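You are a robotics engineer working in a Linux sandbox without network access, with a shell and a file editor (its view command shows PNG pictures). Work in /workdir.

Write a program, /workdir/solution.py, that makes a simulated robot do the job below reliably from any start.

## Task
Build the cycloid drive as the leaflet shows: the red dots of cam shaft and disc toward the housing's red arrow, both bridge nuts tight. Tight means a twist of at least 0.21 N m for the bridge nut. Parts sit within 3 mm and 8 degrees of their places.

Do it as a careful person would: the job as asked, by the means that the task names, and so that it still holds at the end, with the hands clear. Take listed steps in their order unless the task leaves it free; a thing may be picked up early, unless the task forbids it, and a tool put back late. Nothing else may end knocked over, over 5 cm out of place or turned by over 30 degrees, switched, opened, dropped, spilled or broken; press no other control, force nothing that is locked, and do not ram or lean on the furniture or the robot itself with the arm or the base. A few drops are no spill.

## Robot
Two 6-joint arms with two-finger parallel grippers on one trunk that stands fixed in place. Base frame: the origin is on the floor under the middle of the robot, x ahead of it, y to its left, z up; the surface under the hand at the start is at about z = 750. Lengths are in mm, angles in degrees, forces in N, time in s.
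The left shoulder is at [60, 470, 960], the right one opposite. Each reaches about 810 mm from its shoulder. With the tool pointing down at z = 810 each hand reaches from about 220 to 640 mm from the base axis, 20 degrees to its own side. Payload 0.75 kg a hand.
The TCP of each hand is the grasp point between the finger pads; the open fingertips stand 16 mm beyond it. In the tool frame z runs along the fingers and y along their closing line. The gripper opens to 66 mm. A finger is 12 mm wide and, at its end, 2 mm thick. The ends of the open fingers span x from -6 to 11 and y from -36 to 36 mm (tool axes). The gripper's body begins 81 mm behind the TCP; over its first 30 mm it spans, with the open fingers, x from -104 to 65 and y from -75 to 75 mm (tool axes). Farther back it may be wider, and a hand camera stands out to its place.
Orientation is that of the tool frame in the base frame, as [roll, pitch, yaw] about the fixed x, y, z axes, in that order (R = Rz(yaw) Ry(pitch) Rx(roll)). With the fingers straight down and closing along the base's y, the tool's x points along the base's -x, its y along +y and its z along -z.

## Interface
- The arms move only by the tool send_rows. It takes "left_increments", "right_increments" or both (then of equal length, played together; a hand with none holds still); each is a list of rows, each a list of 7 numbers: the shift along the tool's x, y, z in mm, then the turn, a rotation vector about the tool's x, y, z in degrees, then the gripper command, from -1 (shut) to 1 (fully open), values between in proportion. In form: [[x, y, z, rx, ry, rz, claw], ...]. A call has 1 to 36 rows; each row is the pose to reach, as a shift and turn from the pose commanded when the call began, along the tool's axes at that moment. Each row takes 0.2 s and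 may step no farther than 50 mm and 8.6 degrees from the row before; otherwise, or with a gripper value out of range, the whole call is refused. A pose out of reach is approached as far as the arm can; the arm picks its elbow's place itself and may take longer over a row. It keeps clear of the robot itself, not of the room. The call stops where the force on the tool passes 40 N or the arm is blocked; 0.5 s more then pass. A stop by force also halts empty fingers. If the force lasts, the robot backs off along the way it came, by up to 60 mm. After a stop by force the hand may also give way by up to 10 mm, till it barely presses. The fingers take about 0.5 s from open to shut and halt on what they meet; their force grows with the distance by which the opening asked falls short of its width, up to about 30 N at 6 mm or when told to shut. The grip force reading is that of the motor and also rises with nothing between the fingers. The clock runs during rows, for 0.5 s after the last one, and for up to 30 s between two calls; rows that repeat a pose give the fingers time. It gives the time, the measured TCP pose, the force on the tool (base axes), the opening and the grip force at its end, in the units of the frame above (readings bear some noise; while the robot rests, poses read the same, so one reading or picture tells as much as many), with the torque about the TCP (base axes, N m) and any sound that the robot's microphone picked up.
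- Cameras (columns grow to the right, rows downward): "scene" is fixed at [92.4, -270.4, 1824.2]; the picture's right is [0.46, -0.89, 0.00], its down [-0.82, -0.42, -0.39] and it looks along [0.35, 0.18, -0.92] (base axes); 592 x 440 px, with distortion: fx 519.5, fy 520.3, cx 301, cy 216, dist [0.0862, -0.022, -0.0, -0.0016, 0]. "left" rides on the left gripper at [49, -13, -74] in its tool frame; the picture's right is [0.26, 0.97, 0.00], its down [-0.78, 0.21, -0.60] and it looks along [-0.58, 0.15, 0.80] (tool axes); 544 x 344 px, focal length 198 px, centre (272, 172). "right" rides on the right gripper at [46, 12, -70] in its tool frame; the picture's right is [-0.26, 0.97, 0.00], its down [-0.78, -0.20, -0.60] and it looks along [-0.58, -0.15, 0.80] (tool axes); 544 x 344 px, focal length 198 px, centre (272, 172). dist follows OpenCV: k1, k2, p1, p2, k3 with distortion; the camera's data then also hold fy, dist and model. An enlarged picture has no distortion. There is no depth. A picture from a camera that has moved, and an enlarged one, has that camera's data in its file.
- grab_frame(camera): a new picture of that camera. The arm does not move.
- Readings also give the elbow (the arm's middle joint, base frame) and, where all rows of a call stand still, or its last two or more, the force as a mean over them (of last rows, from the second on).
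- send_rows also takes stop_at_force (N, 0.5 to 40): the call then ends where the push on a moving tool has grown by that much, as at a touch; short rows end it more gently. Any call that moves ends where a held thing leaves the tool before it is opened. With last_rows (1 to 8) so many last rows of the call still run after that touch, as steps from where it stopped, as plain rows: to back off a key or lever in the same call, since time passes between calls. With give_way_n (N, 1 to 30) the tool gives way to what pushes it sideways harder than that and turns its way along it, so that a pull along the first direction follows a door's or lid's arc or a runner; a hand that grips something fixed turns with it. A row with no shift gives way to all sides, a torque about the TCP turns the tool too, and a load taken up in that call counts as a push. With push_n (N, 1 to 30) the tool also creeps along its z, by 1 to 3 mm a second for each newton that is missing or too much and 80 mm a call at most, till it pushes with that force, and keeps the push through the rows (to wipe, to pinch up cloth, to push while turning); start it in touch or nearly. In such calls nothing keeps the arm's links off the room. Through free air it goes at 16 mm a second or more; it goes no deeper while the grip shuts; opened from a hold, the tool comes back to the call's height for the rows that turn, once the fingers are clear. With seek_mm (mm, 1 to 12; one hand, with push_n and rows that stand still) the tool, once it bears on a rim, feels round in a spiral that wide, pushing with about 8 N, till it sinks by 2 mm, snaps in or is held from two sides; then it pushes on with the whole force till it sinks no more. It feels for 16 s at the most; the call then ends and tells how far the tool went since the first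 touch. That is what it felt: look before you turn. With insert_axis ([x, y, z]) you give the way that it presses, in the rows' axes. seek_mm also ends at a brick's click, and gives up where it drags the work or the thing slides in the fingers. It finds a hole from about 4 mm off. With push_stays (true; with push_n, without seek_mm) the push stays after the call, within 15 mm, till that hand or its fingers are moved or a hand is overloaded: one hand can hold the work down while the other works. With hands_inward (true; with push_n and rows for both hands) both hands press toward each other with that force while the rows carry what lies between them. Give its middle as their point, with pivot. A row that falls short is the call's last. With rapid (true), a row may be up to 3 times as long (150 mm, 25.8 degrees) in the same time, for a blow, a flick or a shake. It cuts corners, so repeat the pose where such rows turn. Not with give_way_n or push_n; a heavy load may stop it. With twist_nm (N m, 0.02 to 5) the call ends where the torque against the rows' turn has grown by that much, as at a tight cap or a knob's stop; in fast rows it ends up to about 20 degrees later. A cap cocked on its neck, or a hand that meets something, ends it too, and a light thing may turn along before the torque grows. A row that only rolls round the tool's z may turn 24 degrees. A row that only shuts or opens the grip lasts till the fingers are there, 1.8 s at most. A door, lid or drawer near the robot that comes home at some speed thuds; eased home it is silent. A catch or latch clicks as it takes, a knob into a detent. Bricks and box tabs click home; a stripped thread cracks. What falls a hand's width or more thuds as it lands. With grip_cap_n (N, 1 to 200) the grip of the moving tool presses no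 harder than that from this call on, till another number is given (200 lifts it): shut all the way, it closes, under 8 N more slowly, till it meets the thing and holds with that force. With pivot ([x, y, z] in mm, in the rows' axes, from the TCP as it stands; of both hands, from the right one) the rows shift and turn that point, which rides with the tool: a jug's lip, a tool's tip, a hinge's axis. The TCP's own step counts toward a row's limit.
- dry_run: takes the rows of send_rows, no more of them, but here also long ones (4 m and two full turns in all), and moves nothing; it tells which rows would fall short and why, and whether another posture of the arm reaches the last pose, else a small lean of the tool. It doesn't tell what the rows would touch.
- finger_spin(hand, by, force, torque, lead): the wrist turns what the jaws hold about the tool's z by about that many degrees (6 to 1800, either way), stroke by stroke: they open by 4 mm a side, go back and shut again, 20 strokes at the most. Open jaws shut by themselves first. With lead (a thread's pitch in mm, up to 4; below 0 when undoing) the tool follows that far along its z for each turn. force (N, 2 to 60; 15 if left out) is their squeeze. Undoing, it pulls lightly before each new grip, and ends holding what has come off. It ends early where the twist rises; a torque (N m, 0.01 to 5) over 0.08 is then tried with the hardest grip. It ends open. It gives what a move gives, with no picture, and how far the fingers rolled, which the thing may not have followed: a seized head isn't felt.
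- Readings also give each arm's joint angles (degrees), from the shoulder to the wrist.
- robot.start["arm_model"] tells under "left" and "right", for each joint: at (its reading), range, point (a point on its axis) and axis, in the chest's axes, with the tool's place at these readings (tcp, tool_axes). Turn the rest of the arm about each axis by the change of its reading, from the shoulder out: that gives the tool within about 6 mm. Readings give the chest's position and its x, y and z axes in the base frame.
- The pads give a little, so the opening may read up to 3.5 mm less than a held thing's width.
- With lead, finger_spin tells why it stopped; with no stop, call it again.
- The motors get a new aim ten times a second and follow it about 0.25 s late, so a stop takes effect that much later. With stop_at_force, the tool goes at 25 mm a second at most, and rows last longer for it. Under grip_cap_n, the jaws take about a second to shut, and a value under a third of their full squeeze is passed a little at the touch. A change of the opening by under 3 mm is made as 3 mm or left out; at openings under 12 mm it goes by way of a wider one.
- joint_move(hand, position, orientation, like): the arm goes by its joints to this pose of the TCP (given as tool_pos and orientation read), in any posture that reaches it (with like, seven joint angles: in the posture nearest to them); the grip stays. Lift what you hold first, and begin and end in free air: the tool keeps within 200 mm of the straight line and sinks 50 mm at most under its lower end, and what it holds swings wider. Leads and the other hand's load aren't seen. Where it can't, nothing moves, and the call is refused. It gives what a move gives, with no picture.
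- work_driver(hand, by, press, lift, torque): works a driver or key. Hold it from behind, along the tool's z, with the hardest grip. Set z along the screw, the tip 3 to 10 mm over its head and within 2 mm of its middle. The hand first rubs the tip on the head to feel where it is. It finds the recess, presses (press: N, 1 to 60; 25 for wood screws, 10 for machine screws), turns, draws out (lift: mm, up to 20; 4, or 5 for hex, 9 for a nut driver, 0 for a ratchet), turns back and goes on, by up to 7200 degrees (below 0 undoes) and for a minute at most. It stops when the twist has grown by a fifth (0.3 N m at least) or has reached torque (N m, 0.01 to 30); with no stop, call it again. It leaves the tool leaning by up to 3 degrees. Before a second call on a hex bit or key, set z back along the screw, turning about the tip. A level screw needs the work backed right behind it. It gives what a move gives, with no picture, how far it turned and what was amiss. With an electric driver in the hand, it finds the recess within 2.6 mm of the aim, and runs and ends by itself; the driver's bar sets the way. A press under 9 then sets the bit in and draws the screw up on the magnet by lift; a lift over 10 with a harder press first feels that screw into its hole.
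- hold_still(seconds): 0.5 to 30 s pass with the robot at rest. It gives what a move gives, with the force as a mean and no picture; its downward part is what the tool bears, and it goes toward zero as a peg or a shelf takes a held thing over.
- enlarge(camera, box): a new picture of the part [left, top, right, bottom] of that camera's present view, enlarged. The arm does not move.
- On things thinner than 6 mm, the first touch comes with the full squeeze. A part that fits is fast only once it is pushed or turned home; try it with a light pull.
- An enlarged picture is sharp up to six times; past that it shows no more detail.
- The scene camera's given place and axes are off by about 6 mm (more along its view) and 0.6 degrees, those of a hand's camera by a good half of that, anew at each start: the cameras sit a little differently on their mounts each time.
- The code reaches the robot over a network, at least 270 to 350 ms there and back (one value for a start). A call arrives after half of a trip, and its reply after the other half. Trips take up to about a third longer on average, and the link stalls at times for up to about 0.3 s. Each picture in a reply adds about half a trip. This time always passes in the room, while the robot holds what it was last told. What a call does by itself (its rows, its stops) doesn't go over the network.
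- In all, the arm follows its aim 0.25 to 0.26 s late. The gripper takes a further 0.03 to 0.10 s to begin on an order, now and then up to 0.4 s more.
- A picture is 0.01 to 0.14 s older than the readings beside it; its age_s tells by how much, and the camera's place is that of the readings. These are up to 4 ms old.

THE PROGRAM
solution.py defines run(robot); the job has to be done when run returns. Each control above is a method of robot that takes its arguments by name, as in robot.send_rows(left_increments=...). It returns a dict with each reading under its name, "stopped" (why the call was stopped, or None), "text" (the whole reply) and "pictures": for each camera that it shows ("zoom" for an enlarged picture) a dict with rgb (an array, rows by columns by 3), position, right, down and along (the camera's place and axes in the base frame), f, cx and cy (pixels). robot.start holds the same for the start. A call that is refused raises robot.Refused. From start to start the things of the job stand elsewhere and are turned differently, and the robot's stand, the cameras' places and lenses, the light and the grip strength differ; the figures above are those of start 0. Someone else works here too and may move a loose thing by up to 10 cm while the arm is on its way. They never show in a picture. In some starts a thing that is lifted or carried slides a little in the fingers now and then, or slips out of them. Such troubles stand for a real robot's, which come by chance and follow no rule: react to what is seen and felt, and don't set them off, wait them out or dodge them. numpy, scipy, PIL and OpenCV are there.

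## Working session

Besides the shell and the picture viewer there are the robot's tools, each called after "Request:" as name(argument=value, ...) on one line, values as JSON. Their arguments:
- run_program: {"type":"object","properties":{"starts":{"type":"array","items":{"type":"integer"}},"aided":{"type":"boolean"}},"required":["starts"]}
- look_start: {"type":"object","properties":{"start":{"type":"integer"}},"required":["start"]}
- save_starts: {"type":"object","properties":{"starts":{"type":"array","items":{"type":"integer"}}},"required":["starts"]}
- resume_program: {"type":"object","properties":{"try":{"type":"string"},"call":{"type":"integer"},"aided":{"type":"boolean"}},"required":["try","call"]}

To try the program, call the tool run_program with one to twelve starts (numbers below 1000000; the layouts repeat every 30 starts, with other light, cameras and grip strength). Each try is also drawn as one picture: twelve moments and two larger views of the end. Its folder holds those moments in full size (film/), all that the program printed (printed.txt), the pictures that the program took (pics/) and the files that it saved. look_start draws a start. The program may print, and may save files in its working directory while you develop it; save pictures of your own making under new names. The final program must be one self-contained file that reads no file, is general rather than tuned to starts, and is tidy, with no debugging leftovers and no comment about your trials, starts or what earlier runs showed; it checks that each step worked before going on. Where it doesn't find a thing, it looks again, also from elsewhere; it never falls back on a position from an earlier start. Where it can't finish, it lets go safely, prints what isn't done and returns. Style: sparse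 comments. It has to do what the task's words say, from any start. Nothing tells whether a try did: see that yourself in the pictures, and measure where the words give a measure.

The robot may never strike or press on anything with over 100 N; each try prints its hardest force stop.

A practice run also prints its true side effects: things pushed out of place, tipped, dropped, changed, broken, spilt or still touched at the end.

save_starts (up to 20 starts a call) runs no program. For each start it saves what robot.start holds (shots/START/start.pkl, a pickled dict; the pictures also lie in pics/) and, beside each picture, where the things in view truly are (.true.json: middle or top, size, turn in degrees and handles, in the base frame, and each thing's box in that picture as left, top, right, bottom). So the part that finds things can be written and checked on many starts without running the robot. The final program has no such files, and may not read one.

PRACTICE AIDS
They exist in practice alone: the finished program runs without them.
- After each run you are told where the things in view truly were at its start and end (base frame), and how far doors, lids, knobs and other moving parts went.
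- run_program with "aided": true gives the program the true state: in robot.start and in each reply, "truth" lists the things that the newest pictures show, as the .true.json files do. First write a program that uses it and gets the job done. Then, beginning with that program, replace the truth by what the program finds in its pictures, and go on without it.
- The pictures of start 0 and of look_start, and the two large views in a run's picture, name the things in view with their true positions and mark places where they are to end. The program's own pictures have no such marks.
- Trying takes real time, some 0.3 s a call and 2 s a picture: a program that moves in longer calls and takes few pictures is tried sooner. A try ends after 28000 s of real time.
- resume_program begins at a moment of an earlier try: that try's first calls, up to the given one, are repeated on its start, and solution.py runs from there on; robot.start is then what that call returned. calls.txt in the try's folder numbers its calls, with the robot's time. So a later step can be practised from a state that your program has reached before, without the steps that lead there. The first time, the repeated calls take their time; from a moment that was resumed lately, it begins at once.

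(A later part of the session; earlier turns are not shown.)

```bash
cd /workdir && cat src/10_geometry.py src/20_parts.py src/40_arm.py
```

```text
"""Assembles the cycloid drive with two soft arms and their hand cameras.

Lengths are in mm, angles in radians. A pose is a 4 x 4 matrix. A part's frame has its origin in
the middle of its foot, z up its axis and x toward its red mark.
"""
import contextlib
import copy
import functools
import itertools

import cv2
import numpy as np
from scipy.optimize import least_squares
from scipy.spatial import ConvexHull
from scipy.spatial.transform import Rotation

DEG = np.pi / 180
X, Y, Z = np.eye(3)


# ---------------------------------------------------------------- geometry

def unit(v):
    return v / (np.linalg.norm(v, axis=-1, keepdims=True) + 1e-12)


def norm(v):
    return float(np.linalg.norm(v))


def wrap(angle, period=2 * np.pi):
    return (angle + period / 2) % period - period / 2


def heading(v):
    return float(np.arctan2(v[1], v[0]))


def polar(radius, angle, z=0.0):
    return np.stack(np.broadcast_arrays(radius * np.cos(angle), radius * np.sin(angle), z), -1)


def shift(v):
    pose = np.eye(4)
    pose[:3, 3] = v
    return pose


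def turn(vector):
    pose = np.eye(4)
    pose[:3, :3] = cv2.Rodrigues(np.asarray(vector, float))[0]
    return pose


def turn_of(pose):
    return Rotation.from_matrix(pose[:3, :3]).as_rotvec()


def inverse(pose):
    out = np.eye(4)
    out[:3, :3] = pose[:3, :3].T
    out[:3, 3] = -pose[:3, :3].T @ pose[:3, 3]
    return out


def carry(pose, points):
    return np.asarray(points, float) @ pose[:3, :3].T + pose[:3, 3]


def nudge(pose, step):
    """Shifts by step[:3] and turns by step[3:] about the pose's origin, along the outer axes."""
    out = turn(step[3:]) @ pose
    out[:3, 3] = pose[:3, 3] + step[:3]
    return out


def gap(pose, other):
    """The nudge that takes pose to other."""
    return np.r_[other[:3, 3] - pose[:3, 3], turn_of(other @ inverse(pose))]


def lean(pose):
    return float(np.arccos(np.clip(pose[2, 2], -1, 1)))


def lies(pose):
    return bool(abs(pose[2, 2]) < 0.7)


def yaw_of(pose):
    return float(np.arctan2(pose[1, 0] - pose[0, 1], pose[0, 0] + pose[1, 1]))


def standing(position, yaw=0.0):
    return shift(position) @ turn(Z * yaw)


def upright(pose, z):
    return standing([*pose[:2, 3], z], yaw_of(pose))


class Solid:
    """A convex body, as the planes that bound it."""

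    def __init__(self, corners):
        self.corners = np.asarray(corners, float)
        self.planes = np.unique(ConvexHull(self.corners).equations.round(5), axis=0)
        self.middle = (self.corners.min(0) + self.corners.max(0)) / 2
        self.radius = np.linalg.norm(self.corners - self.middle, axis=1).max()

    def distance(self, points):
        return (points @ self.planes[:, :3].T + self.planes[:, 3]).max(-1)

    def hides(self, points, eye, margin):
        ray = eye - points
        along = np.clip(((self.middle - points) * ray).sum(1) / (ray * ray).sum(1), 0, 1)
        off = np.linalg.norm(points + along[:, None] * ray - self.middle, axis=1)
        near = off < self.radius + abs(margin)
        if near.any():
            start = points[near] @ self.planes[:, :3].T + self.planes[:, 3] - margin
            slope = ray[near] @ self.planes[:, :3].T
            slope[np.abs(slope) < 1e-9] = 1e-9
            cut = -start / slope
            enter = np.where(slope < 0, cut, 0).max(1)
            leave = np.where(slope > 0, cut, 1).min(1)
            near[near] = np.maximum(enter, 0) < np.minimum(leave, 1)
        return near


def block(low, high):
    return Solid(list(itertools.product(*zip(low, high))))


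class Shape:
    """The edges that a thing shows and the solids that it is made of."""

    def __init__(self, step=1.5):
        self.step = step
        self.points = np.zeros((0, 3))
        self.tangents = np.zeros((0, 3))
        self.rods = []
        self.solids = []

    def edge(self, points, tangents):
        self.points = np.r_[self.points, points]
        self.tangents = np.r_[self.tangents, np.broadcast_to(unit(tangents), points.shape)]
        return self

    def spread(self, length):
        count = max(2, int(length / self.step + 0.37))
        return (np.arange(count) + 0.5) / count

    def line(self, a, b):
        a, b = np.asarray(a, float), np.asarray(b, float)
        return self.edge(a + self.spread(norm(b - a))[:, None] * (b - a), b - a)

    def polygon(self, corners):
        for a, b in zip(corners, np.roll(corners, -1, 0)):
            self.line(a, b)
        return self

    def circle(self, radius, z, at=(0, 0)):
        angle = self.spread(2 * np.pi * radius) * 2 * np.pi
        return self.edge(polar(radius, angle, z) + [at[0], at[1], 0], polar(1, angle + np.pi / 2))

    def rod(self, radius, low, high, at=(0, 0), chamfers=(0, 0), rims=(True, True)):
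        rings = []
        for z, way, chamfer, rim in zip((low, high), (1, -1), chamfers, rims):
            for r, h in sorted({(radius - chamfer, z), (radius, z + way * chamfer)}):
                rings.append(polar(r, np.arange(24) * np.pi / 12, h) + [at[0], at[1], 0])
                if rim:
                    self.circle(r, h, at)
        self.rods.append((radius, low + chamfers[0], high - chamfers[1], np.array([at[0], at[1], 0.0])))
        self.solids.append(Solid(np.concatenate(rings)))
        return self

    def slab(self, x, y, low, high):
        self.solids.append(block((-x, -y, low), (x, y, high)))
        return self.polygon(np.array([(x, y, high), (-x, y, high), (-x, -y, high), (x, -y, high)]))

    def hides(self, points, eye, margin):
        hidden = np.zeros(len(points), bool)
        for solid in self.solids:
            hidden |= solid.hides(points, eye, margin)
        return hidden

    def outline(self, eye):
        """The edge points that face the eye, and their tangents."""
        points, tangents = [self.points], [self.tangents]
        for radius, low, high, at in self.rods:
            way = eye - at
            half = np.arccos(min(1.0, radius / (np.hypot(way[0], way[1]) + 1e-9)))
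            z = low + self.spread(high - low) * (high - low)
            for side in (half, -half):
                points.append(polar(radius, heading(way) + side, z) + at)
                tangents.append(np.tile(Z, (len(z), 1)))
        points, tangents = np.concatenate(points), np.concatenate(tangents)
        front = ~self.hides(points, eye, -0.15)
        return points[front], tangents[front]


# ---------------------------------------------------------------- parts

TABLE = 750.0
MAT_SIDE, MAT_HEIGHT, RAILS = 240.0, 8.0, 7.0
PLATE = 25.8
RING = polar(45.0, np.arange(9) * 40 * DEG)
POSTS = np.array([(0, 68.0, 0), (0, -68.0, 0)])
ECCENTRIC = 3.0
CAM_FOOT, CAM_TOP, SHAFT_TOP = 7.8, 27.6, 55.7
BRIDGE_LEVEL, NUT_LEVEL, STUD = 26.3, 36.3, 45.35


class Kind:
    """What all parts of one sort share.

    period: the turn about z after which it looks the same, 0 for any.
    width, level: the width between the fingers, and the height at which their tips hold it.
    slant: a tilt of the hand that is still fine for fitting it.
    marks: points that are red.
    detail: the most pixels to a mm at which its outline is smooth.
    """

    def __init__(self, name, shape, period=0.0, width=0.0, level=0.0, slant=10 * DEG, marks=(), stain=None,
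                 rolls=False, reversible=False, detail=30.0):
        self.name, self.shape, self.period = name, shape, period
        self.width, self.level, self.slant = width, level, slant
        self.marks = np.array(marks, float).reshape(-1, 3)
        self.stain, self.rolls, self.reversible, self.detail = stain, rolls, reversible, detail
        self.corners = np.concatenate([solid.corners for solid in shape.solids])
        self.height = self.corners[:, 2].max()
        self.radius = np.linalg.norm(self.corners[:, :2], axis=1).max()
        self.middle = Z * self.height / 2
        self.span = 2 * np.linalg.norm(self.corners - self.middle, axis=1).max()


def housing_shape():
    shape = Shape(2.0).slab(64, 82, 12, PLATE)
    shape.solids.append(block((-66, -85, 0), (66, 85, 12)))
    shape.circle(5.17, PLATE)
    for hole in RING:
        shape.circle(6.17, PLATE, hole)
    for post in POSTS:
        shape.rod(7.5, PLATE, PLATE + BRIDGE_LEVEL, post, rims=(False, True))
        shape.rod(3.0, PLATE + BRIDGE_LEVEL, PLATE + STUD, post, chamfers=(0, 1.05), rims=(False, True))
    return shape.polygon(np.array([(53.55, 0, 0), (63, 6, 0), (63, -6, 0)]) + Z * (PLATE + 0.25))


def shaft_shape():
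    shape = Shape(1.2).rod(5, 0, CAM_FOOT, chamfers=(1.2, 0), rims=(True, False))
    shape.rod(9, CAM_FOOT, CAM_TOP, (ECCENTRIC, 0), chamfers=(0, 1.15)).circle(2.3, CAM_TOP + 0.1, (7.95, 0))
    shape.rod(5, CAM_TOP, SHAFT_TOP, chamfers=(0, 1.2), rims=(False, True))
    bar = Shape(0.6).polygon(np.array([(0, 1, 0), (3.7, 1, 0), (3.7, -1, 0), (0, -1, 0)]) + Z * (SHAFT_TOP + 0.1))
    return shape.edge(bar.points, bar.tangents)


def disc_shape():
    t = np.arange(150) * 2 * np.pi / 150
    tangent = unit(polar(45, t + np.pi / 2) - polar(9 * ECCENTRIC, 9 * t + np.pi / 2))
    profile = polar(45, t) - polar(ECCENTRIC, 9 * t) - 6.65 * np.cross(tangent, Z)
    shape = Shape(2.0).edge(profile + Z * 8.1, tangent).rod(19.4, 8.1, 20, rims=(False, True))
    shape.solids.append(Solid([p + Z * z for p in profile[::3] for z in (0, 8.1)]))
    for hole in polar(29.1, (22.5 + 90 * np.arange(4)) * DEG):
        shape.circle(6.65, 8.1, hole)
    return shape.circle(15.4, 20).circle(3.35, 8.2, (29.5, -2.65)).circle(5.25, 8.2, (29.5, -2.65))


def flange_shape():
    shape = Shape(2.0).rod(36, 17.3, 22.3).rod(14, 22.3, 42.5, rims=(False, True)).circle(5.43, 42.5)
    shape.solids += flange_pins().solids
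    return shape


def flange_pins():
    shape = Shape(0.7)
    for pin in polar(29.1, (22.5 + 90 * np.arange(4)) * DEG):
        shape.rod(3.0, 0, 17.3, pin, chamfers=(0.8, 0), rims=(False, False))
    return shape


def bridge_shape():
    shape = Shape(2.0).slab(22.6, 80, 0, 10).circle(14.7, 10)
    for post in POSTS:
        shape.circle(3.6, 10, post)
    return shape


def nut_shape():
    shape = Shape(1.5).rod(15.05, 4.7, 15).circle(3.05, 15)
    shape.solids += Shape().rod(7.5, 0, 4.7).solids
    return shape


def mat_shape():
    return Shape(6.0).slab(MAT_SIDE / 2, MAT_SIDE / 2, 0, MAT_HEIGHT)


HOUSING = Kind("housing", housing_shape(), 2 * np.pi, marks=[(60, 0, PLATE + 0.3)])
MAT = Kind("mat", mat_shape(), np.pi / 2)
STAND = Kind("stand", Shape(1.5).rod(15, 0, 6).circle(6, 6), stain="dark")
PIN = Kind("ring pin", Shape(1.2).rod(6, 0, 26, chamfers=(1.2, 1.2)), 0, 12, 15, 24 * DEG,
           rolls=True, reversible=True)
SHAFT = Kind("cam shaft", shaft_shape(), 2 * np.pi, 10, 41, 20 * DEG,
             [(7.95, 0, CAM_TOP + 0.2), (2, 0, SHAFT_TOP + 0.2)], "dark", rolls=True)
BUSH = Kind("bush", Shape(1.5).rod(15, 0, 19.2).circle(9.45, 19.2).circle(9.45, 0), 0, 30, 9, 14 * DEG,
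            stain="warm", rolls=True, reversible=True)
DISC = Kind("lobed disc", disc_shape(), 2 * np.pi, 38.8, 13, marks=[(29.5, -2.65, 8.3)], stain="warm")
FLANGE = Kind("output flange", flange_shape(), np.pi / 2, 28, 29)
BRIDGE = Kind("bridge plate", bridge_shape(), np.pi, 45.2, 3, stain="blue")
NUT = Kind("bridge nut", nut_shape(), 0, 30.5, 7, 4 * DEG, stain="warm", detail=1.6)


class Thing:
    """A part, with its pose and the covariance of a nudge from that pose."""

    def __init__(self, kind, pose, place=3.0, angle=3 * DEG):
        self.kind, self.shape, self.pose = kind, kind.shape, pose
        self.doubt(place, angle)

    def doubt(self, place, angle):
        self.spread = np.diag(np.r_[np.ones(3) * place, np.ones(3) * angle] ** 2)

    def turn_by(self, vector):
        self.pose = shift(self.middle) @ turn(vector) @ shift(-self.middle) @ self.pose

    def learn(self, firmness, pull):
        self.spread = np.linalg.inv(np.linalg.inv(self.spread) + firmness)
        self.pose = nudge(self.pose, self.spread @ pull)

    @property
    def middle(self):
        return carry(self.pose, self.kind.middle)

    @property
    def corners(self):
        return carry(self.pose, self.kind.corners)

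    @property
    def body(self):
        return self.shape, self.pose


# ---------------------------------------------------------------- the hand

TIP = 16.0
PAD_X = 3.3
FINGER_SECTIONS = [(TIP, -1.7, 8.3, 0.0, 1.7), (-15, -12.3, 14.8, 3.15, 14.9), (-33, -18, 27, 5, 24),
                   (-50, -18, 30, 5, 26), (-81, -18, 20, 5, 26)]


def finger_corners(section, side, opening):
    z, back, front, inner, outer = section
    return np.array([(x, side * (opening / 2 + y), z)
                     for x, y in ((back, inner), (front, inner), (front, outer), (back, outer))])


def finger_solids(opening):
    shape = Shape()
    for side in (1, -1):
        rings = [finger_corners(section, side, opening) for section in FINGER_SECTIONS]
        shape.solids += [Solid(np.concatenate(part)) for part in (rings[:2], rings[1:3], rings[2:])]
    return shape


def finger_edges(opening):
    shape = Shape(1.0)
    for side in (1, -1):
        tip, root = (finger_corners(section, side, opening) for section in FINGER_SECTIONS[:2])
        shape.line(tip[0], tip[1]).line(tip[0], root[0]).line(tip[2], root[2])
    return shape


def finger_points(opening):
    points = []
    for side in (1, -1):
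        rings = np.array([finger_corners(section, side, opening) for section in FINGER_SECTIONS])
        rings = np.concatenate([rings, (rings + np.roll(rings, 1, 1)) / 2], 1)
        for low, high, count in zip(rings, rings[1:], (6, 2, 2, 2)):
            points += [low + (high - low) * k / count for k in range(count)]
    return np.concatenate(points)


def lattice(xs, ys, zs):
    return np.array(list(itertools.product(xs, ys, zs)), float)


BODY_POINTS = np.concatenate([
    lattice((-25, 25), np.linspace(-75, 75, 7), (-81, -110)),
    lattice((40, 68), (-28, 0, 28), (-68, -95)),
    lattice((-104, -80, -55), (-32, 0, 32), (-85,)),
    lattice((-120,), (-32, 0, 32), (-105, -130, -155)),
    lattice((-35, 35), (-35, 35), (-140, -170, -200, -230)),
])


# ---------------------------------------------------------------- the arms

UPPER_ARM, FOREARM, HAND = 305.94, 300.0, 199.8
LOWEST = np.array([-150, -50, 20, -150, 8, -168]) * DEG
HIGHEST = np.array([150, 79, 150, 150, 118, 168]) * DEG
FULL_OPENING = 66.0

# A joint stops short of its aim by its play, which grows with the load, and droops under the load.
PLAY = np.array([0.12, 0.17, 0.17, 0.13, 0.17, 0.13]) * DEG
PLAY_PER_LOAD = np.array([0, 0.08, 0.08, 0, 0, 0]) * DEG
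DROOP_PER_LOAD = np.array([0, 0.14, 0.14, 0.5, 0.35, 0]) * DEG
SMALL_STEP = np.array([0.05, 0.05, 0.05, 0.2, 0.2, 0.2]) * DEG
SHOULDER = np.eye(6)[1]

# An arm's errors: the joints' offsets, their bending per N m, and a nudge of the camera's mount.
ARM_USUAL = np.r_[np.array([0, 0.15, -0.6, 0, 0, 0, 0, 0, 0.15, 0.27, 0.17, 0]) * DEG, np.zeros(6)]
ARM_DOUBT = np.r_[np.array([1, 0.7, 0.7, 2.5, 1.7, 3.5, 0, 0.05, 0.08, 0.1, 0.1, 0]) * DEG, [4] * 3, [0.7 * DEG] * 3]


def about(axis, angle):
    c, s = np.cos(angle), np.sin(angle)
    i, j = (axis + 1) % 3, (axis + 2) % 3
    out = np.zeros(np.shape(angle) + (3, 3))
    out[..., axis, axis] = 1
    out[..., i, i], out[..., i, j], out[..., j, i], out[..., j, j] = c, -s, s, c
    return out


def compose(rotation, position):
    pose = np.zeros(np.broadcast_shapes(rotation.shape[:-2], np.shape(position)[:-1]) + (4, 4))
    pose[..., :3, :3], pose[..., :3, 3], pose[..., 3, 3] = rotation, position, 1
    return pose


def pointing_down(yaw, tilt):
    """Tool axes that lean toward yaw by tilt, with the camera on the lower side."""
    return about(2, yaw) @ about(1, np.pi - tilt)


class Linkage:
    """The kinematics of one arm."""

    def __init__(self, shoulder):
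        self.shoulder = np.array(shoulder, float)

    def chain(self, joints):
        """The joints' points and axes, and the tool's pose."""
        base = about(2, joints[..., 0])
        upper = base @ about(1, joints[..., 1])
        fore = upper @ about(1, joints[..., 2])
        rolled = fore @ about(2, joints[..., 3])
        tool = rolled @ about(1, joints[..., 4]) @ about(2, joints[..., 5])
        elbow = self.shoulder + UPPER_ARM * upper[..., 2]
        wrist = elbow + FOREARM * fore[..., 2]
        shoulder = np.broadcast_to(self.shoulder, wrist.shape)
        points = np.stack([shoulder, shoulder, elbow, wrist, wrist, wrist], -2)
        axes = np.stack([base[..., 2], base[..., 1], base[..., 1], fore[..., 2], rolled[..., 1], tool[..., 2]], -2)
        return points, axes, compose(tool, wrist + HAND * tool[..., 2])

    def pose(self, joints):
        return self.chain(joints)[2]

    def joints(self, pose):
        wrist = pose[..., :3, 3] - HAND * pose[..., :3, 2] - self.shoulder
        cosine = ((wrist ** 2).sum(-1) - UPPER_ARM ** 2 - FOREARM ** 2) / (2 * UPPER_ARM * FOREARM)
        bend = np.arccos(np.clip(cosine, -1, 1))
        swing = np.arctan2(wrist[..., 1], wrist[..., 0])
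        lift = (np.arctan2(np.hypot(wrist[..., 0], wrist[..., 1]), wrist[..., 2])
                - np.arctan2(FOREARM * np.sin(bend), UPPER_ARM + FOREARM * np.cos(bend)))
        m = np.swapaxes(about(2, swing) @ about(1, lift + bend), -1, -2) @ pose[..., :3, :3]
        return np.stack([swing, lift, bend, np.arctan2(m[..., 1, 2], m[..., 0, 2]),
                         np.arccos(np.clip(m[..., 2, 2], -1, 1)), np.arctan2(m[..., 2, 1], -m[..., 2, 0])], -1)

    def torques(self, joints):
        """What the arm's own weight puts on each joint, in N m."""
        points, axes, tool = self.chain(joints)
        elbow, wrist = points[..., 2, :], points[..., 3, :]
        masses = [(0.79, 0.3 * self.shoulder + 0.7 * elbow, 2), (0.73, (elbow + wrist) / 2, 3),
                  (0.9, wrist + 70 * tool[..., :3, 2] - 8 * tool[..., :3, 0], 6)]
        total = np.zeros(np.shape(joints))
        for mass, at, count in masses:
            lever = at[..., None, :] - points[..., :count, :]
            total[..., :count] += 0.0098 * mass * (axes[..., :count, 1] * lever[..., 0]
                                                   - axes[..., :count, 0] * lever[..., 1])
        return total

    def slopes(self, joints, point):
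        """How a nudge about that point, carried by the tool, follows from the joints."""
        points, axes, _ = self.chain(joints)
        return np.c_[np.cross(axes, point - points), axes].T


def lens_pose(picture):
    axes = np.array([picture[key] for key in ("right", "down", "along")], float).T
    return compose(Rotation.from_matrix(axes).as_matrix(), np.array(picture["position"], float))


class Stopped(Exception):
    """The robot ended a move early."""


class Arm:
    """One arm. Joints are as the motors read them; poses are where the hand truly is."""

    def __init__(self, robot, side):
        self.robot, self.side = robot, side
        self.sign = 1 if side == "left" else -1
        self.linkage = Linkage((60, 470 * self.sign, 960))
        self.read(robot.start)
        self.aim, self.ways, self.trim = self.joints, np.zeros(6), None
        self.claw = 1.0
        self.load, self.failures = None, []
        wide = robot.start["pictures"][side]
        self.wide = View(Image(np.asarray(wide["rgb"])), wide["f"], (wide["cx"] - 0.5, wide["cy"] - 0.5), np.eye(4))
        self.given_mount = inverse(self.linkage.pose(self.joints)) @ lens_pose(wide)
        self.errors = ARM_USUAL.copy()

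    def read(self, reply):
        self.reply = reply
        axes = Rotation.from_euler("xyz", reply[self.side + "_orientation"], degrees=True).as_matrix()
        self.joints = self.linkage.joints(compose(axes, np.array(reply[self.side + "_tool_pos"], float)))
        self.opening, self.twist = float(reply[self.side + "_opening"]), reply[self.side + "_ft_torque"][2]
        return reply

    def true_joints(self, joints, errors=None):
        errors = self.errors if errors is None else errors
        return joints + errors[:6] + errors[6:12] * self.linkage.torques(joints)

    def pose_at(self, joints):
        return self.linkage.pose(self.true_joints(joints))

    def joints_for(self, pose):
        joints = self.linkage.joints(pose)
        return 2 * joints - self.true_joints(joints)

    def leeway(self, joints):
        """How far the joints are from their limits, or, as a like angle, the hand from the arm's own foot."""
        reach = np.linalg.norm((self.linkage.pose(joints)[..., :3, 3] - self.linkage.shoulder)[..., :2], axis=-1)
        return np.minimum(np.minimum(joints - LOWEST, HIGHEST - joints).min(-1), (reach - 175) / UPPER_ARM)

    @property
    def tool(self):
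        return self.pose_at(self.joints)

    @property
    def mount(self):
        return nudge(self.given_mount, self.errors[12:])

    def picture(self, points=None):
        """A view of the whole field, or enlarged so that it just holds these points."""
        if points is None:
            shot = self.robot.grab_frame(camera=self.side)["pictures"][self.side]
        else:
            uv, size = self.wide.seen_from(self.tool @ self.mount).project(points), self.wide.size
            box = size * np.clip(((uv.max(0) - uv.min(0)) / size).max(), 1 / 6, 1)
            corner = np.clip((uv.max(0) + uv.min(0) - box) / 2, 0, size - box)
            box = [int(round(v)) for v in (*corner, *(corner + box))]
            shot = self.robot.enlarge(camera=self.side, box=box)["pictures"]["zoom"]
        self.joints = self.linkage.joints(lens_pose(shot) @ inverse(self.given_mount))
        screens = [(finger_solids(self.opening), np.eye(4))] + ([self.load.body] if self.load else [])
        return View(Image(np.asarray(shot["rgb"])), float(shot["f"]), (shot["cx"] - 0.5, shot["cy"] - 0.5),
                    self.tool @ self.mount, [(shape, inverse(self.mount) @ pose) for shape, pose in screens], self)

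    def play(self, rows):
        rows = np.c_[rows, np.full(len(rows), self.claw)].tolist()
        return self.read(self.robot.send_rows(**{self.side + "_increments": rows}))["stopped"]

    def send(self, path):
        """Plays a list of joint aims, one a row."""
        for first in range(0, len(path), 36):
            part = np.array(path[first:first + 36])
            steps = inverse(self.linkage.pose(self.aim)) @ self.linkage.pose(part)
            self.aim = part[-1]
            turns = Rotation.from_matrix(steps[:, :3, :3]).as_rotvec(degrees=True)
            reason = self.play(np.c_[steps[:, :3, 3], turns])
            lag = gap(self.linkage.pose(self.joints), self.linkage.pose(self.aim))
            if reason or "out of reach" in self.reply["text"] or norm(lag[:3]) > 45 or norm(lag[3:]) > 9 * DEG:
                self.back_off()
                raise Stopped(reason or "a pose was out of reach")

    def stride(self, start, end, pace):
        """Joint aims from start to end, in steps no longer than pace mm."""
        poses = self.linkage.pose(start + np.linspace(0, 1, 9)[:, None] * (end - start))
        steps = np.array([gap(a, b) for a, b in zip(poses, poses[1:])])
        rows = 8 * max(np.linalg.norm(steps[:, :3], axis=1).max() / pace,
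                       np.linalg.norm(steps[:, 3:], axis=1).max() / (min(8.0, pace / 2) * DEG))
        count = int(rows) + 1
        return list(start + (np.arange(1, count + 1) / count)[:, None] * (end - start))

    def lead(self, joints, ways):
        """The aim that brings the joints there when they move these ways."""
        torques = self.linkage.torques(joints)
        return joints + ways * (PLAY + PLAY_PER_LOAD * np.abs(torques)) - DROOP_PER_LOAD * torques

    def go(self, stations, pace=45.0, onward=False):
        """Moves through these joint stations. Onward, it keeps the lead that the aim has now."""
        trim = self.aim - self.lead(self.joints, self.ways) if onward else 0.0
        path, last = [self.aim], self.joints
        for joints, step in zip(stations, np.broadcast_to(pace, len(stations))):
            ways = np.where(np.abs(joints - last) > 0.02 * DEG, np.sign(joints - last), self.ways)
            if (ways != self.ways).any():
                path += self.stride(path[-1], self.lead(last, ways) + trim, 45.0)
            path += self.stride(path[-1], self.lead(joints, ways) + trim, step)
            last, self.ways, self.trim = joints, ways, None
        self.send(path[1:] + path[-1:])

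    def course(self, poses):
        """The aims for a row of closely spaced poses; joints that hardly move on the way get no lead."""
        joints = self.joints_for(poses)
        return self.lead(joints, np.clip(np.gradient(joints, axis=0) / (0.4 * DEG), -1, 1))

    def follow(self, aims):
        self.ways, self.trim = np.zeros(6), None
        self.send(self.stride(self.aim, aims[0], 45.0) + [*aims[1:], aims[-1]])

    def correction(self, pose, point):
        """The step of the shoulder and the wrist that takes a point of the tool to where that pose has it.

        These follow small steps well; the other joints, and a shoulder that turns back, do not.
        """
        step, used, weights = np.zeros(6), [1, 3, 4, 5], np.array([1, 1, 1, 5, 5, 60])
        for _ in range(3):
            now = self.pose_at(self.joints + step)
            miss = np.r_[carry(pose, point) - carry(now, point), turn_of(pose @ inverse(now))]
            slopes = self.linkage.slopes(self.true_joints(self.joints + step), carry(now, point))[:, used]
            step[used] += np.linalg.lstsq(slopes * weights[:, None], miss * weights, rcond=None)[0]
        return np.maximum(step, np.where(SHOULDER, 0, -np.inf))

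    def jog(self, step, pace=4.0):
        """Moves on by a small step. Joints that are to stay get an aim in the middle of their play."""
        trim = self.aim - self.lead(self.joints, self.ways)
        if self.trim is not None:
            trim[3:] = (self.trim + (trim - self.trim) * (self.ways != 0) / 2)[3:]
        self.ways, self.trim = np.clip(step / SMALL_STEP, -1, 1), trim
        start = self.lead(self.joints, self.ways) + trim
        self.send(self.stride(self.aim, start, 45.0) + self.stride(start, start + step, pace) + [start + step])

    def steer(self, pose, point):
        self.jog(self.correction(pose, point))
        return carry(pose, point) - carry(self.tool, point)

    def line_up(self, pose, point):
        """Sets the wrist so that lowering the shoulder alone takes the point to where that pose has it."""
        goal = carry(pose, point)
        for _ in range(6):
            step, height = self.correction(pose, point), carry(self.tool, point)[2] - goal[2]
            if height < 8 and norm((carry(self.pose_at(self.joints + step * SHOULDER), point) - goal)[:2]) < 0.5:
                return
            step[1] *= 1 - 6 / height if height > 8 else 0
            self.jog(step)

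    def sink(self, depth):
        self.jog(SHOULDER * depth / norm((self.tool[:3, 3] - self.linkage.shoulder)[:2]), 2.0)

    def jump(self, joints):
        """Goes there by an order that doesn't build on the last aim."""
        self.ways, self.trim = np.zeros(6), None
        aim = self.lead(joints, self.ways)
        pose = self.linkage.pose(aim)
        angles = Rotation.from_matrix(pose[:3, :3]).as_euler("xyz", degrees=True)
        self.read(self.robot.joint_move(hand=self.side, position=pose[:3, 3].tolist(), orientation=angles.tolist(),
                                        like=list(self.reply[self.side + "_joint angles"])))
        self.aim = aim

    def back_off(self):
        """Rises from wherever the last order has left the aim, and takes a known aim again."""
        if not self.load:
            self.set_opening(self.opening + 12)
        self.play(np.outer([0, 0, 10, 20, 30, 40, 40], np.r_[self.tool[2, :3], 0, 0, 0]))
        self.jump(np.clip(self.joints, LOWEST, HIGHEST))

    def set_opening(self, opening):
        self.claw = float(np.clip(2 * opening / FULL_OPENING - 1, -1, 1))

    def open_to(self, opening, rows=3):
        self.set_opening(opening)
        self.send([self.aim] * rows)
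```

```bash
cd /workdir && cat src/50_room.py src/60_bench.py src/70_plan.py
```

```text
# ---------------------------------------------------------------- room to move

CLUTTER = TABLE + 68


def own_frame():
    """The plate that the arms stand on, and their feet."""
    shape = Shape()
    shape.solids = [block((0, -700, TABLE), (178, 700, 833))]
    shape.solids += [block((0, y - 125, TABLE), (178, y + 125, 875)) for y in (470, -470)]
    return shape, np.eye(4)


OWN_FRAME = own_frame()


class Terrain:
    """The height of everything on the table, to tell where a hand may go."""

    ORIGIN, SIZE = np.array([60.0, -760.0]), (760, 1520)
    LEAFLET_LEAN, LEAFLET_HEIGHT = 0.45, 270.0

    def __init__(self, bodies, leaflet=np.inf, sides=(-np.inf, np.inf)):
        x, y = (np.arange(count) + first for count, first in zip(self.SIZE, self.ORIGIN))
        self.heights = np.full(self.SIZE, TABLE, np.float32)
        self.heights[:, (y < sides[0]) | (y > sides[1])] = CLUTTER
        wall = TABLE + np.clip((x - leaflet) / self.LEAFLET_LEAN, 0, self.LEAFLET_HEIGHT)
        np.maximum(self.heights, wall[:, None], out=self.heights)
        for shape, pose in [OWN_FRAME] + bodies:
            for solid in shape.solids:
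                self.paint(solid, pose)
        self.widened = {0: self.heights}

    def paint(self, solid, pose):
        corners = carry(pose, solid.corners)[:, :2] - self.ORIGIN
        low = np.clip(np.floor(corners.min(0)), 0, self.SIZE).astype(int)
        high = np.clip(np.ceil(corners.max(0)) + 1, 0, self.SIZE).astype(int)
        x, y = np.ogrid[low[0]:high[0], low[1]:high[1]]
        planes = solid.planes @ inverse(pose)
        steep = np.where(np.abs(planes[:, 2]) < 1e-4, 1e-4, planes[:, 2])
        z = -((x[..., None] + self.ORIGIN[0]) * planes[:, 0] + (y[..., None] + self.ORIGIN[1]) * planes[:, 1]
              + planes[:, 3] - 0.3) / steep
        top, bottom = z[..., steep > 0].min(-1), z[..., steep < 0].max(-1)
        window = self.heights[low[0]:high[0], low[1]:high[1]]
        window[:] = np.where(top >= bottom, np.maximum(window, top - 0.3), window)

    def height(self, points, margin=0):
        """The greatest height within margin of each point."""
        if margin not in self.widened:
            kernel = cv2.getStructuringElement(cv2.MORPH_ELLIPSE if margin < 8 else cv2.MORPH_RECT,
                                               (2 * margin + 1,) * 2)
            self.widened[margin] = cv2.dilate(self.heights, kernel)
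        cells = np.clip(np.rint(points[..., :2] - self.ORIGIN).astype(int), 0, np.array(self.SIZE) - 1)
        return self.widened[margin][cells[..., 0], cells[..., 1]]

    def headroom(self, poses, points, margin, floor=TABLE):
        """For each pose, how far the lowest of these points stays above what is beneath it."""
        placed = np.swapaxes(poses[..., :3, :3] @ points.T, -1, -2) + poses[..., None, :3, 3]
        return (placed[..., 2] - np.maximum(self.height(placed, margin), floor)).min(-1)


def hull_points(arm):
    points = [finger_points(max(arm.opening, (arm.claw + 1) * FULL_OPENING / 2))[::2], BODY_POINTS]
    if arm.load:
        corners = arm.load.corners
        points += [corners[::len(corners) // 80 + 1], carry(arm.load.pose, arm.load.shape.points[::4])]
    return np.concatenate(points)


def raised(arm, pose, rise):
    """The joints for the pose that much higher, drawn in where it would be out of reach."""
    pose = shift(Z * rise) @ pose
    inward = unit((arm.linkage.shoulder - pose[:3, 3]) * [1, 1, 0])
    for pull in range(0, 100, 2):
        joints = arm.joints_for(shift(inward * pull) @ pose)
        if joints[2] >= LOWEST[2] - 5 * DEG and joints[1] <= HIGHEST[1] + DEG:
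            break
    return np.clip(joints, LOWEST - 5 * DEG, HIGHEST + 3 * DEG)


def travel(arm, terrain, goal):
    """Goes straight up, across above anything that may stand on the table, and down to the goal's joints."""
    points, ends = hull_points(arm), (arm.tool, arm.pose_at(goal))
    lows = np.array([carry(pose, points)[:, 2].min() for pose in ends])
    options = []
    for level in CLUTTER + np.array([25, 40, 55, 75, 100, 130, 165, 200]):
        rises = np.maximum(level - lows, 0)
        first, last = (raised(arm, pose, rise) for pose, rise in zip(ends, rises))
        poses = arm.pose_at(first + np.linspace(0, 1, 40)[:, None] * (last - first))
        options.append((min(terrain.headroom(poses, points, 15, CLUTTER).min(), 18), -level, *rises))
        if options[-1][0] == 18:
            break
    up, down = max(options)[2:]
    legs = [(raised(arm, ends[0], rise), pace) for rise, pace in ((15, 8), (45, 20), (up, 35)) if 1 < rise <= up]
    legs += [(raised(arm, ends[1], rise), pace) for rise, pace in ((down, 45), (30, 30)) if 1 < rise <= down]
    arm.go(*zip(*legs, (goal, 20 if down > 1 else 45)))


def viewpoint(arm, terrain, point, distance, way):
    """Joints from which the camera sees the point from about that far, and about along way."""
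    swing = heading(point - arm.linkage.shoulder)
    yaw, tilt, reach = (v.ravel() for v in np.meshgrid(
        swing + np.arange(-165, 166, 15) * DEG, np.arange(-30, 51, 10) * DEG, (1, 1.2, 1.5, 2)))
    lens = arm.mount[:3, 3]
    ray = unit(np.array([30 if way[2] < -0.55 else -70, 0, TIP]) - lens)
    axes = pointing_down(yaw, tilt)
    poses = compose(axes, point - axes @ lens - (axes @ ray) * (distance * reach)[:, None])
    joints = arm.joints_for(poses)
    cost = (np.arccos(np.clip(axes @ ray @ way, -1, 1)) / (10 * DEG) + 4 * (reach - 1)
            + np.abs(joints - arm.joints).max(1) / (90 * DEG) + np.abs(joints[:, 3]) / (60 * DEG))
    cost += 1e3 * (arm.leeway(joints) < 0) + 1e3 * (terrain.headroom(poses, hull_points(arm), 15, CLUTTER) < 18)
    return joints[cost.argmin()] if cost.min() < 1e3 else None


def slanted(bearing, angle):
    """The way of a look toward bearing, by angle off straight down."""
    return polar(np.sin(angle), bearing, -np.cos(angle))


def box_around(point, reach, low=0.0, high=0.0):
    return point + lattice((-reach, reach), (-reach, reach), (low, high))


# ---------------------------------------------------------------- what is on the table

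KIT = {BRIDGE: 1, DISC: 1, FLANGE: 1, NUT: 2, BUSH: 1, STAND: 1, SHAFT: 1, PIN: 9}
LOOK_ALIKES = [(BRIDGE,), (DISC,), (FLANGE,), (BUSH, NUT), (STAND,), (SHAFT,), (PIN,)]


class Unfinished(Exception):
    """The job can't go on."""


class Bench:
    """Where everything is, and the looking that it takes to know it.

    Loose things have poses in the room, fitted ones in the housing's frame.
    """

    def __init__(self, robot):
        self.arms = [Arm(robot, "left"), Arm(robot, "right")]
        self.busy = None
        self.housing, self.mats, self.loose, self.fitted = None, [], [], []
        self.sightings, self.rails, self.extent = [], [], None

    def assembly(self, pose=None, without=None):
        pose = self.housing.pose if pose is None else pose
        return [Thing(part.kind, pose @ part.pose) for part in self.fitted if part is not without]

    def things(self, without=None):
        fixed = [self.housing] + self.assembly(without=without) if self.housing else []
        return fixed + [thing for thing in self.loose if thing is not without]

    def bodies(self, without=None):
        mats = [(mat.shape, shift(-1.5 * Z) @ mat.pose) for mat in self.mats]
        return [OWN_FRAME] + mats + [thing.body for thing in self.things(without)]

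    def ground(self):
        return Terrain([thing.body for thing in self.mats + [self.housing]])

    def terrain(self, without=None):
        if self.extent is None:
            return Terrain([], 505)
        corners = np.concatenate([self.extent] + [thing.corners for thing in self.mats + self.things()])
        low, high = self.extent = np.array([corners.min(0), corners.max(0)])
        bodies = [mat.body for mat in self.mats] + self.rails + self.bodies(without)
        return Terrain(bodies, high[0] + 15, (low[1] - 90, high[1] + 90))

    def nearest(self, point):
        return min(self.arms, key=lambda arm: norm(point - arm.linkage.shoulder))

    def rest_joints(self, arm):
        return arm.joints_for(compose(pointing_down(0.0, 0.0), np.array([320, 480 * arm.sign, 985])))

    def use(self, arm):
        """Makes way for this arm by parking the other."""
        if self.busy not in (None, arm):
            travel(self.busy, self.terrain(), self.rest_joints(self.busy))
        self.busy = arm

    def face(self, arm, point, distance, bearing, slant):
        """Brings the camera before the point, if it can. The bearing counts from the arm's own direction."""
        self.use(arm)
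        if not arm.load:
            arm.set_opening(FULL_OPENING)
        terrain, way = self.terrain(), slanted(heading(point - arm.linkage.shoulder) + bearing * DEG, slant * DEG)
        joints = viewpoint(arm, terrain, point, distance, way)
        if joints is not None:
            with contextlib.suppress(Stopped):
                travel(arm, terrain, joints)
                return True
        return False

    def look(self, arm, point, distance, bearing, slant, reach):
        """A view of what is within reach of the point, or None."""
        return arm.picture(box_around(point, reach)) if self.face(arm, point, distance, bearing, slant) else None

    def sweep(self, area, bearings):
        """Views that together show the area once from each bearing."""
        views, points = [], ground_points(*area, 20) + Z * MAT_HEIGHT
        owners = np.array([self.nearest(point).sign for point in points])
        for arm in sorted(self.arms, key=lambda other: other is not self.busy):
            for bearing in bearings:
                left = points[owners == arm.sign]
                while len(left):
                    near = np.linalg.norm(left[:, None] - left, axis=2) < 100
                    if near.sum(1).max() < 6:
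                        break
                    gain = near @ near.sum(1) ** -1.0 - np.linalg.norm(left - arm.tool[:3, 3], axis=1) / 2000
                    centre = left[near[gain.argmax()]].mean(0)
                    view = self.look(arm, centre, 260, bearing, 25, 85)
                    done = np.linalg.norm(left - centre, axis=1) <= np.linalg.norm(left - centre, axis=1).min() + 30
                    if view:
                        views.append(view)
                        done |= view.shows(left, [OWN_FRAME], 25) & view.shows(left + Z * 40, border=15)
                    left = left[~done]
        return views

    def calibrate_camera(self, arm):
        for point in (320, 480), (380, 400), (300, 300):
            self.look(arm, np.array([point[0], point[1] * arm.sign, TABLE]), 300, 0, 10, 200)
            arm.open_to(40)
            fit = search_fingers(arm.picture(carry(arm.tool, box_around(np.zeros(3), 34, -12, TIP))))
            if fit and fit.score > 0.45:
                self.sightings.append(Sighting(fit, None, (0.3, 0.2 * DEG)))
                adjust(self.sightings)
                return

    def find_housing(self):
        points = ground_points(*WORKSPACE + 60, 120) + Z * PLATE
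        for point in sorted(points, key=lambda p: norm(p - [370, -70, TABLE])):
            view = self.look(self.nearest(point), point, 290, 0, 10, 110)
            fit = view and search_housing(view, point, 130)
            if fit and fit.score > 0.55 and fit.share > 0.4:
                self.housing = Thing(HOUSING, upright(fit.pose, TABLE))
                self.sightings.append(Sighting(fit, self.housing, (0.5, 0.15 * DEG)))
                adjust(self.sightings)
                return
        raise Unfinished("the housing was not found")

    def calibrate_arm(self, arm):
        """Learns the arm's errors from views of the housing from all around."""
        count = 0
        for bearing, slant, distance in ((0, 20, 240), (70, 30, 190), (140, 25, 190), (-140, 25, 190),
                                         (-70, 40, 190), (0, 50, 200), (0, 5, 160)):
            centre = self.housing.pose[:3, 3] + Z * PLATE
            view = self.look(arm, centre, distance, bearing, slant, 65 if count else 90)
            fit = view and search_housing(view, centre, 60 if count < 3 else 24)
            if fit and fit.score > 0.55 and fit.share > 0.4:
                self.sightings.append(Sighting(fit, self.housing, (0.5, 0.15 * DEG)))
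                adjust(self.sightings)
                count += 1
        return count >= 4

    def survey(self):
        for arm in self.arms:
            arm.jump(self.rest_joints(arm))
        for arm in self.arms:
            self.calibrate_camera(arm)
        self.find_housing()
        for arm in self.arms[::-1]:
            if not self.calibrate_arm(arm):
                self.find_housing()
                self.calibrate_arm(arm)
        views = self.sweep(WORKSPACE, (50, -50))
        self.mats = search_mats(views)
        for mat in self.mats:
            for view in views:
                if view.shows(carry(mat.pose, mat.shape.points)).mean() > 0.15:
                    sharpen(mat, view, [self.housing.body], 5, (1.5, 0.3 * DEG))
            mat.pose = upright(mat.pose, TABLE)
        self.take_stock(views, TABLE + MAT_HEIGHT + 1)
        self.extent = self.housing.corners

    def sight_housing(self, arm, reach):
        """The housing's pose as the arm's camera sees it from where it is; None if it has been moved."""
        view = arm.picture(box_around(self.housing.pose[:3, 3] + Z * PLATE, reach))
        seen = Thing(HOUSING, self.housing.pose, np.array([3, 3, 0.8]), np.array([0.3, 0.3, 1.5]) * DEG)
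        if sharpen(seen, view, [part.body for part in self.assembly()], 7, least=0.5).score <= 0.5:
            return self.follow_housing(arm)
        self.housing.pose = upright(seen.pose, TABLE)
        return seen.pose

    def follow_housing(self, arm):
        was = self.housing.pose
        for bearing in (0, 70, -70, 140):
            view = self.look(arm, was[:3, 3] + Z * PLATE, 280, bearing, 20, 170)
            if not view:
                continue
            found, fits = [], []
            for pose in (was @ turn(Z * yaw) for yaw in np.arange(-60, 61, 4) * DEG):
                found += match(view, HOUSING.shape, [pose], grid(120, 3), 3, [p.body for p in self.assembly(pose)])
            for _, pose in sorted(found, key=lambda item: -item[0])[:6]:
                seen = Thing(HOUSING, pose, np.array([5, 5, 1]), np.array([0.3, 0.3, 4]) * DEG)
                fits.append(sharpen(seen, view, [part.body for part in self.assembly(pose)], 6))
            best = max(fits, key=lambda fit: fit.score * min(1, 4 * fit.share), default=None)
            if best and best.score > 0.55 and best.share > 0.15:
                self.housing.pose = upright(best.pose, TABLE)
                return
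        raise Unfinished("the housing was lost from sight")

    def missing(self, kind):
        held = [arm.load for arm in self.arms if arm.load]
        return KIT[kind] - sum(thing.kind is kind for thing in self.loose + self.fitted + held)

    def collect(self, kinds, views, area, ceiling):
        """Adds the missing parts of these kinds that the views show, with a closer look where in doubt."""
        ground, refuted = self.ground(), []
        found = [thing for kind in kinds if self.missing(kind) for thing in
                 search_parts(kind, self.missing(kind), views, ground, self.things(), self.bodies(), area, ceiling)]
        for thing in sorted(found, key=lambda guess: -guess.score):
            if thing.score < 0.36 or len(refuted) > 4:
                return
            if not self.missing(thing.kind) or any(clash(thing, other) for other in self.things()):
                continue
            plain = thing.score > 0.62 and ground.height(thing.middle) <= TABLE + MAT_HEIGHT + 1
            if plain or self.study(thing) and not any(clash(thing, other) for other in self.things()):
                settle(thing, ground)
                self.loose.append(thing)
            else:
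                refuted.append(thing)

    def take_stock(self, views, ceiling):
        self.loose = []
        for kinds in LOOK_ALIKES:
            self.collect(kinds, views, WORKSPACE, ceiling)

    def study(self, thing):
        """Looks closely from two sides, and tells whether the thing is there."""
        arm, others, kind = self.nearest(thing.middle), self.bodies(thing), thing.kind
        views = []
        for bearing in (60, -60, 0, 130):
            view = len(views) < 2 and self.look(arm, thing.middle, 170, bearing, 30, kind.span / 2 + 8)
            if view and view.shows(thing.corners, others).mean() > 0.6:
                views.append(view)
        if not views or scrutinise(thing, views, others) < (0.5 if kind in (PIN, SHAFT) else 0.6):
            return False
        settle(thing, self.ground())
        if kind is FLANGE:
            views = [self.look(arm, thing.pose[:3, 3] + Z * 15, 220, bearing, 62, 42) for bearing in (-45, 0, 45)]
            align_flange(thing, [view for view in views if view], others)
        return True

    def search_near(self, kind, point):
        area = np.clip(point[:2] + [[-135], [135]], WORKSPACE[0] - 10, WORKSPACE[1] + 70)
        self.collect([kind], self.sweep(area, (45, -45)), area, TABLE + PLATE + 1)

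    def search(self, kind):
        """Finds all loose things anew, from other sides than before, till one of this kind is among them."""
        for bearings in (100, 0), (-100, 30):
            self.take_stock(self.sweep(WORKSPACE, bearings), TABLE + PLATE + 1)
            if any(thing.kind is kind for thing in self.loose):
                return
        raise Unfinished(f"no {kind.name} was found")

    def free_spots(self, thing):
        """Level places with room to put the thing down, well within the part of the table that is in use."""
        terrain, room = self.terrain(thing), int(thing.kind.span / 2 + 18)
        corners = np.concatenate([other.corners[:, :2] for other in self.mats + [self.housing]])
        planes, points = ConvexHull(corners).equations, ground_points(*WORKSPACE, 10)
        points[:, 2] = terrain.height(points)
        rim = points[:, None] + polar(room - 6, np.arange(12) * np.pi / 6)
        points = points[((points[:, :2] @ planes[:, :2].T + planes[:, 2]).max(1) < -15)
                        & (terrain.height(points, room) - terrain.height(rim).min(1) < 1)
                        & (points[:, 2] < TABLE + MAT_HEIGHT + 1)]
        spots = []
        while len(points) and len(spots) < 24:
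            spots.append(points[np.linalg.norm(points - self.housing.pose[:3, 3], axis=1).argmin()])
            points = points[np.linalg.norm(points - spots[-1], axis=1) > 45]
        return spots


# ---------------------------------------------------------------- choosing grips

TILTS = np.r_[0, np.outer((7, 14, 21, 30, 38, 45, 52, 62, 74, 90), (1, -1)).ravel()] * DEG
SPINS = np.arange(24) * 15 * DEG
SNUG, ROOMY = 7.0, 16.0
NOTCH = 7.5 * DEG


def holds(kind, phase=0.0):
    """Tool poses in the part's frame that hold it, by tilt and spin."""
    tilts = TILTS[np.abs(TILTS) < (91 if kind.rolls else 31) * DEG, None]
    axes = pointing_down(phase + SPINS, tilts)
    pad = np.zeros((len(tilts), 1, 3, 1))
    pad[..., 0, 0] = 1.2 if kind is NUT else PAD_X
    pad[..., 2, 0] = TIP - np.interp(np.abs(tilts), (45 * DEG, 90 * DEG), (0.7, 3.5))
    return compose(axes, Z * kind.level - (axes @ pad)[..., 0])


def tilt_of(holds):
    return np.arccos(np.clip(-holds[..., 2, 2], -1, 1))


def strain(arm, terrain, tools, width, rise):
    """How ill each tool pose suits the arm and the room; infinite where it can't be taken from rise above."""
    joints = arm.joints_for(tools)
    leeway = np.minimum(arm.leeway(joints), arm.leeway(arm.joints_for(shift(Z * rise) @ tools)) + 3 * DEG)
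    cost, good = np.full(leeway.shape, np.inf), (leeway > 0) & (tilt_of(tools) < 56 * DEG)
    tools, joints, leeway = tools[good], joints[good], leeway[good]
    snug, roomy, body = (terrain.headroom(tools, points, margin) for points, margin in (
        (finger_points(width + SNUG), 1), (finger_points(width + ROOMY), 4), (BODY_POINTS, 12)))
    cost[good] = (np.where((snug > 0.3) & (body > 4), 0, np.inf) + 3 * (roomy < 0.3) + 2 * (body < 14)
                  + 2 * np.maximum(1 - leeway / (8 * DEG), 0) + (tilt_of(tools) / (35 * DEG)) ** 2
                  + (36 * DEG / joints[:, 2]) ** 3 + np.abs(joints[:, 3]) / (90 * DEG)
                  + np.abs(joints[:, 5]) / (240 * DEG))
    for failure in arm.failures:
        cost[good] += 3 * ((np.linalg.norm(tools[:, :3, 3] - failure[:3, 3], axis=1) < 20)
                           & ((tools[:, :3, :3] * failure[:3, :3]).sum((1, 2)) > 1 + 2 * np.cos(25 * DEG)))
    return cost


def best_turn(terrain, thing, angle, arms, grips):
    """The arm and the hold that turn the thing well toward that angle in one grip, and the turns on the way."""
    turns = np.array([turn(Z * spin) for spin in np.linspace(0, angle, int(abs(angle) / NOTCH) + 2)])
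    repeats, options = (len(turns) - 1) / np.arange(1, len(turns)), []
    for rank, arm in enumerate(arms):
        cost = strain(arm, terrain, thing.pose @ turns[:, None] @ grips, thing.kind.width, 25)
        cost = np.maximum.accumulate(cost)[1:] + (tilt_of(grips) / (12 * DEG)) ** 2 + 4 * repeats[:, None] + rank
        last, hold = np.unravel_index(cost.argmin(), cost.shape)
        options.append((cost.min(), arm, grips[hold], turns[:last + 2]))
    cost, *best = min(options, key=lambda item: item[0])
    if cost == np.inf:
        raise Unfinished(f"no grip can turn the {thing.kind.name}")
    return best


class Seat:
    """A part's final pose in the housing's frame, and the heights above it at which the part meets others."""

    def __init__(self, position, yaw, gates):
        self.pose, self.gates = standing(position + Z * PLATE, yaw), gates


class Plan:
    """The least strain with which each grip brings a part to a seat, by way of stops where it is put down."""

    def __init__(self, bench, thing, seats, detours):
        self.bench, self.kind, self.terrain = bench, thing.kind, bench.terrain(thing)
        kind, up = thing.kind, thing.pose[2, :3]
        self.holds = holds(kind, heading(up) if kind is SHAFT and norm(up[:2]) > 0.5 else 0.0)
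        self.rise, self.housing = max([seat.gates[0] for seat in seats], default=0) + 14, bench.housing.pose
        stops = [(self.housing @ seat.pose, 0, seat) for seat in seats]
        if detours:
            spots = bench.free_spots(thing)
            stops += [(shift(spot), 25 if kind is SHAFT else 4, None) for spot in spots]
            if kind.rolls and (lies(thing.pose) or not seats):
                flat = ON_SIDE @ shift(-kind.middle)
                flat = shift(-Z * carry(flat, kind.corners)[:, 2].min()) @ flat
                stops += [(standing(spot, yaw) @ flat, 8, None) for spot in spots[::3] for yaw in SPINS[::3]]
        nodes = []
        for pose, fee, seat in stops:
            table = self.table(self.terrain, pose, self.rise if seat else 20)
            if seat and kind is NUT:
                table = np.max([np.roll(table, k, -1) for k in range(6)], 0)
            for k, spin in enumerate(SPINS):
                wrong = abs(wrap(spin, kind.period)) if kind.period else 0
                value = np.inf if not seat else 0 if wrong < DEG else 3 + wrong if kind is SHAFT else np.inf
                if not seat or value < np.inf:
                    nodes.append((pose @ turn(Z * spin), np.roll(table, -k, -1), fee, value, seat))
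        self.poses, costs, self.fees, self.values, self.seats = (np.array(column) for column in zip(*nodes))
        self.seated = np.array([seat is not None for seat in self.seats])
        awkward = self.seated[:, None, None, None] * (tilt_of(self.holds) / kind.slant) ** 2
        for _ in range(3 if detours else 1):
            self.onward = (costs + awkward + (self.fees + self.values)[:, None, None, None]).min(0)
            self.values = np.where(self.seated, self.values, (costs + self.onward).min((1, 2, 3)))

    def table(self, terrain, pose, rise):
        cost = np.array([strain(arm, terrain, pose @ self.holds, self.kind.width, rise) for arm in self.bench.arms])
        if self.kind is BRIDGE:
            cost[..., np.abs(np.cos(SPINS)) > 0.01] = np.inf
        return cost

    def best_grip(self, thing):
        """The cost, the arm and the hold for picking the thing up, and the thing's pose with the end up that suits."""
        terrain, poses, options = self.bench.terrain(thing), [thing.pose], []
        if self.kind.reversible:
            poses.append(thing.pose @ shift(2 * self.kind.middle) @ turn(X * np.pi))
        for pose in poses:
            if self.kind.reversible and lies(pose):
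                pose = pose @ turn(Z * heading(pose[2, :3]))
            cost = self.table(terrain, pose, 20) + self.onward
            side, *hold = np.unravel_index(cost.argmin(), cost.shape)
            options.append((cost.min(), self.bench.arms[side], self.holds[tuple(hold)], pose))
        return min(options, key=lambda item: item[0])

    def best_stop(self, arm):
        """Where to take what the arm holds: the cost, a pose, and its seat if it is one."""
        hold = inverse(arm.load.pose)
        cost = self.fees + self.seated * (tilt_of(hold) / self.kind.slant) ** 2 + np.minimum(
            self.values, np.where(self.seated, np.inf, 100))
        for which, rise in ((self.seated, self.rise), (~self.seated, 20)):
            cost[which] += strain(arm, self.terrain, self.poses[which] @ hold, self.kind.width, rise)
        return cost.min(), self.poses[cost.argmin()], self.seats[cost.argmin()]
```

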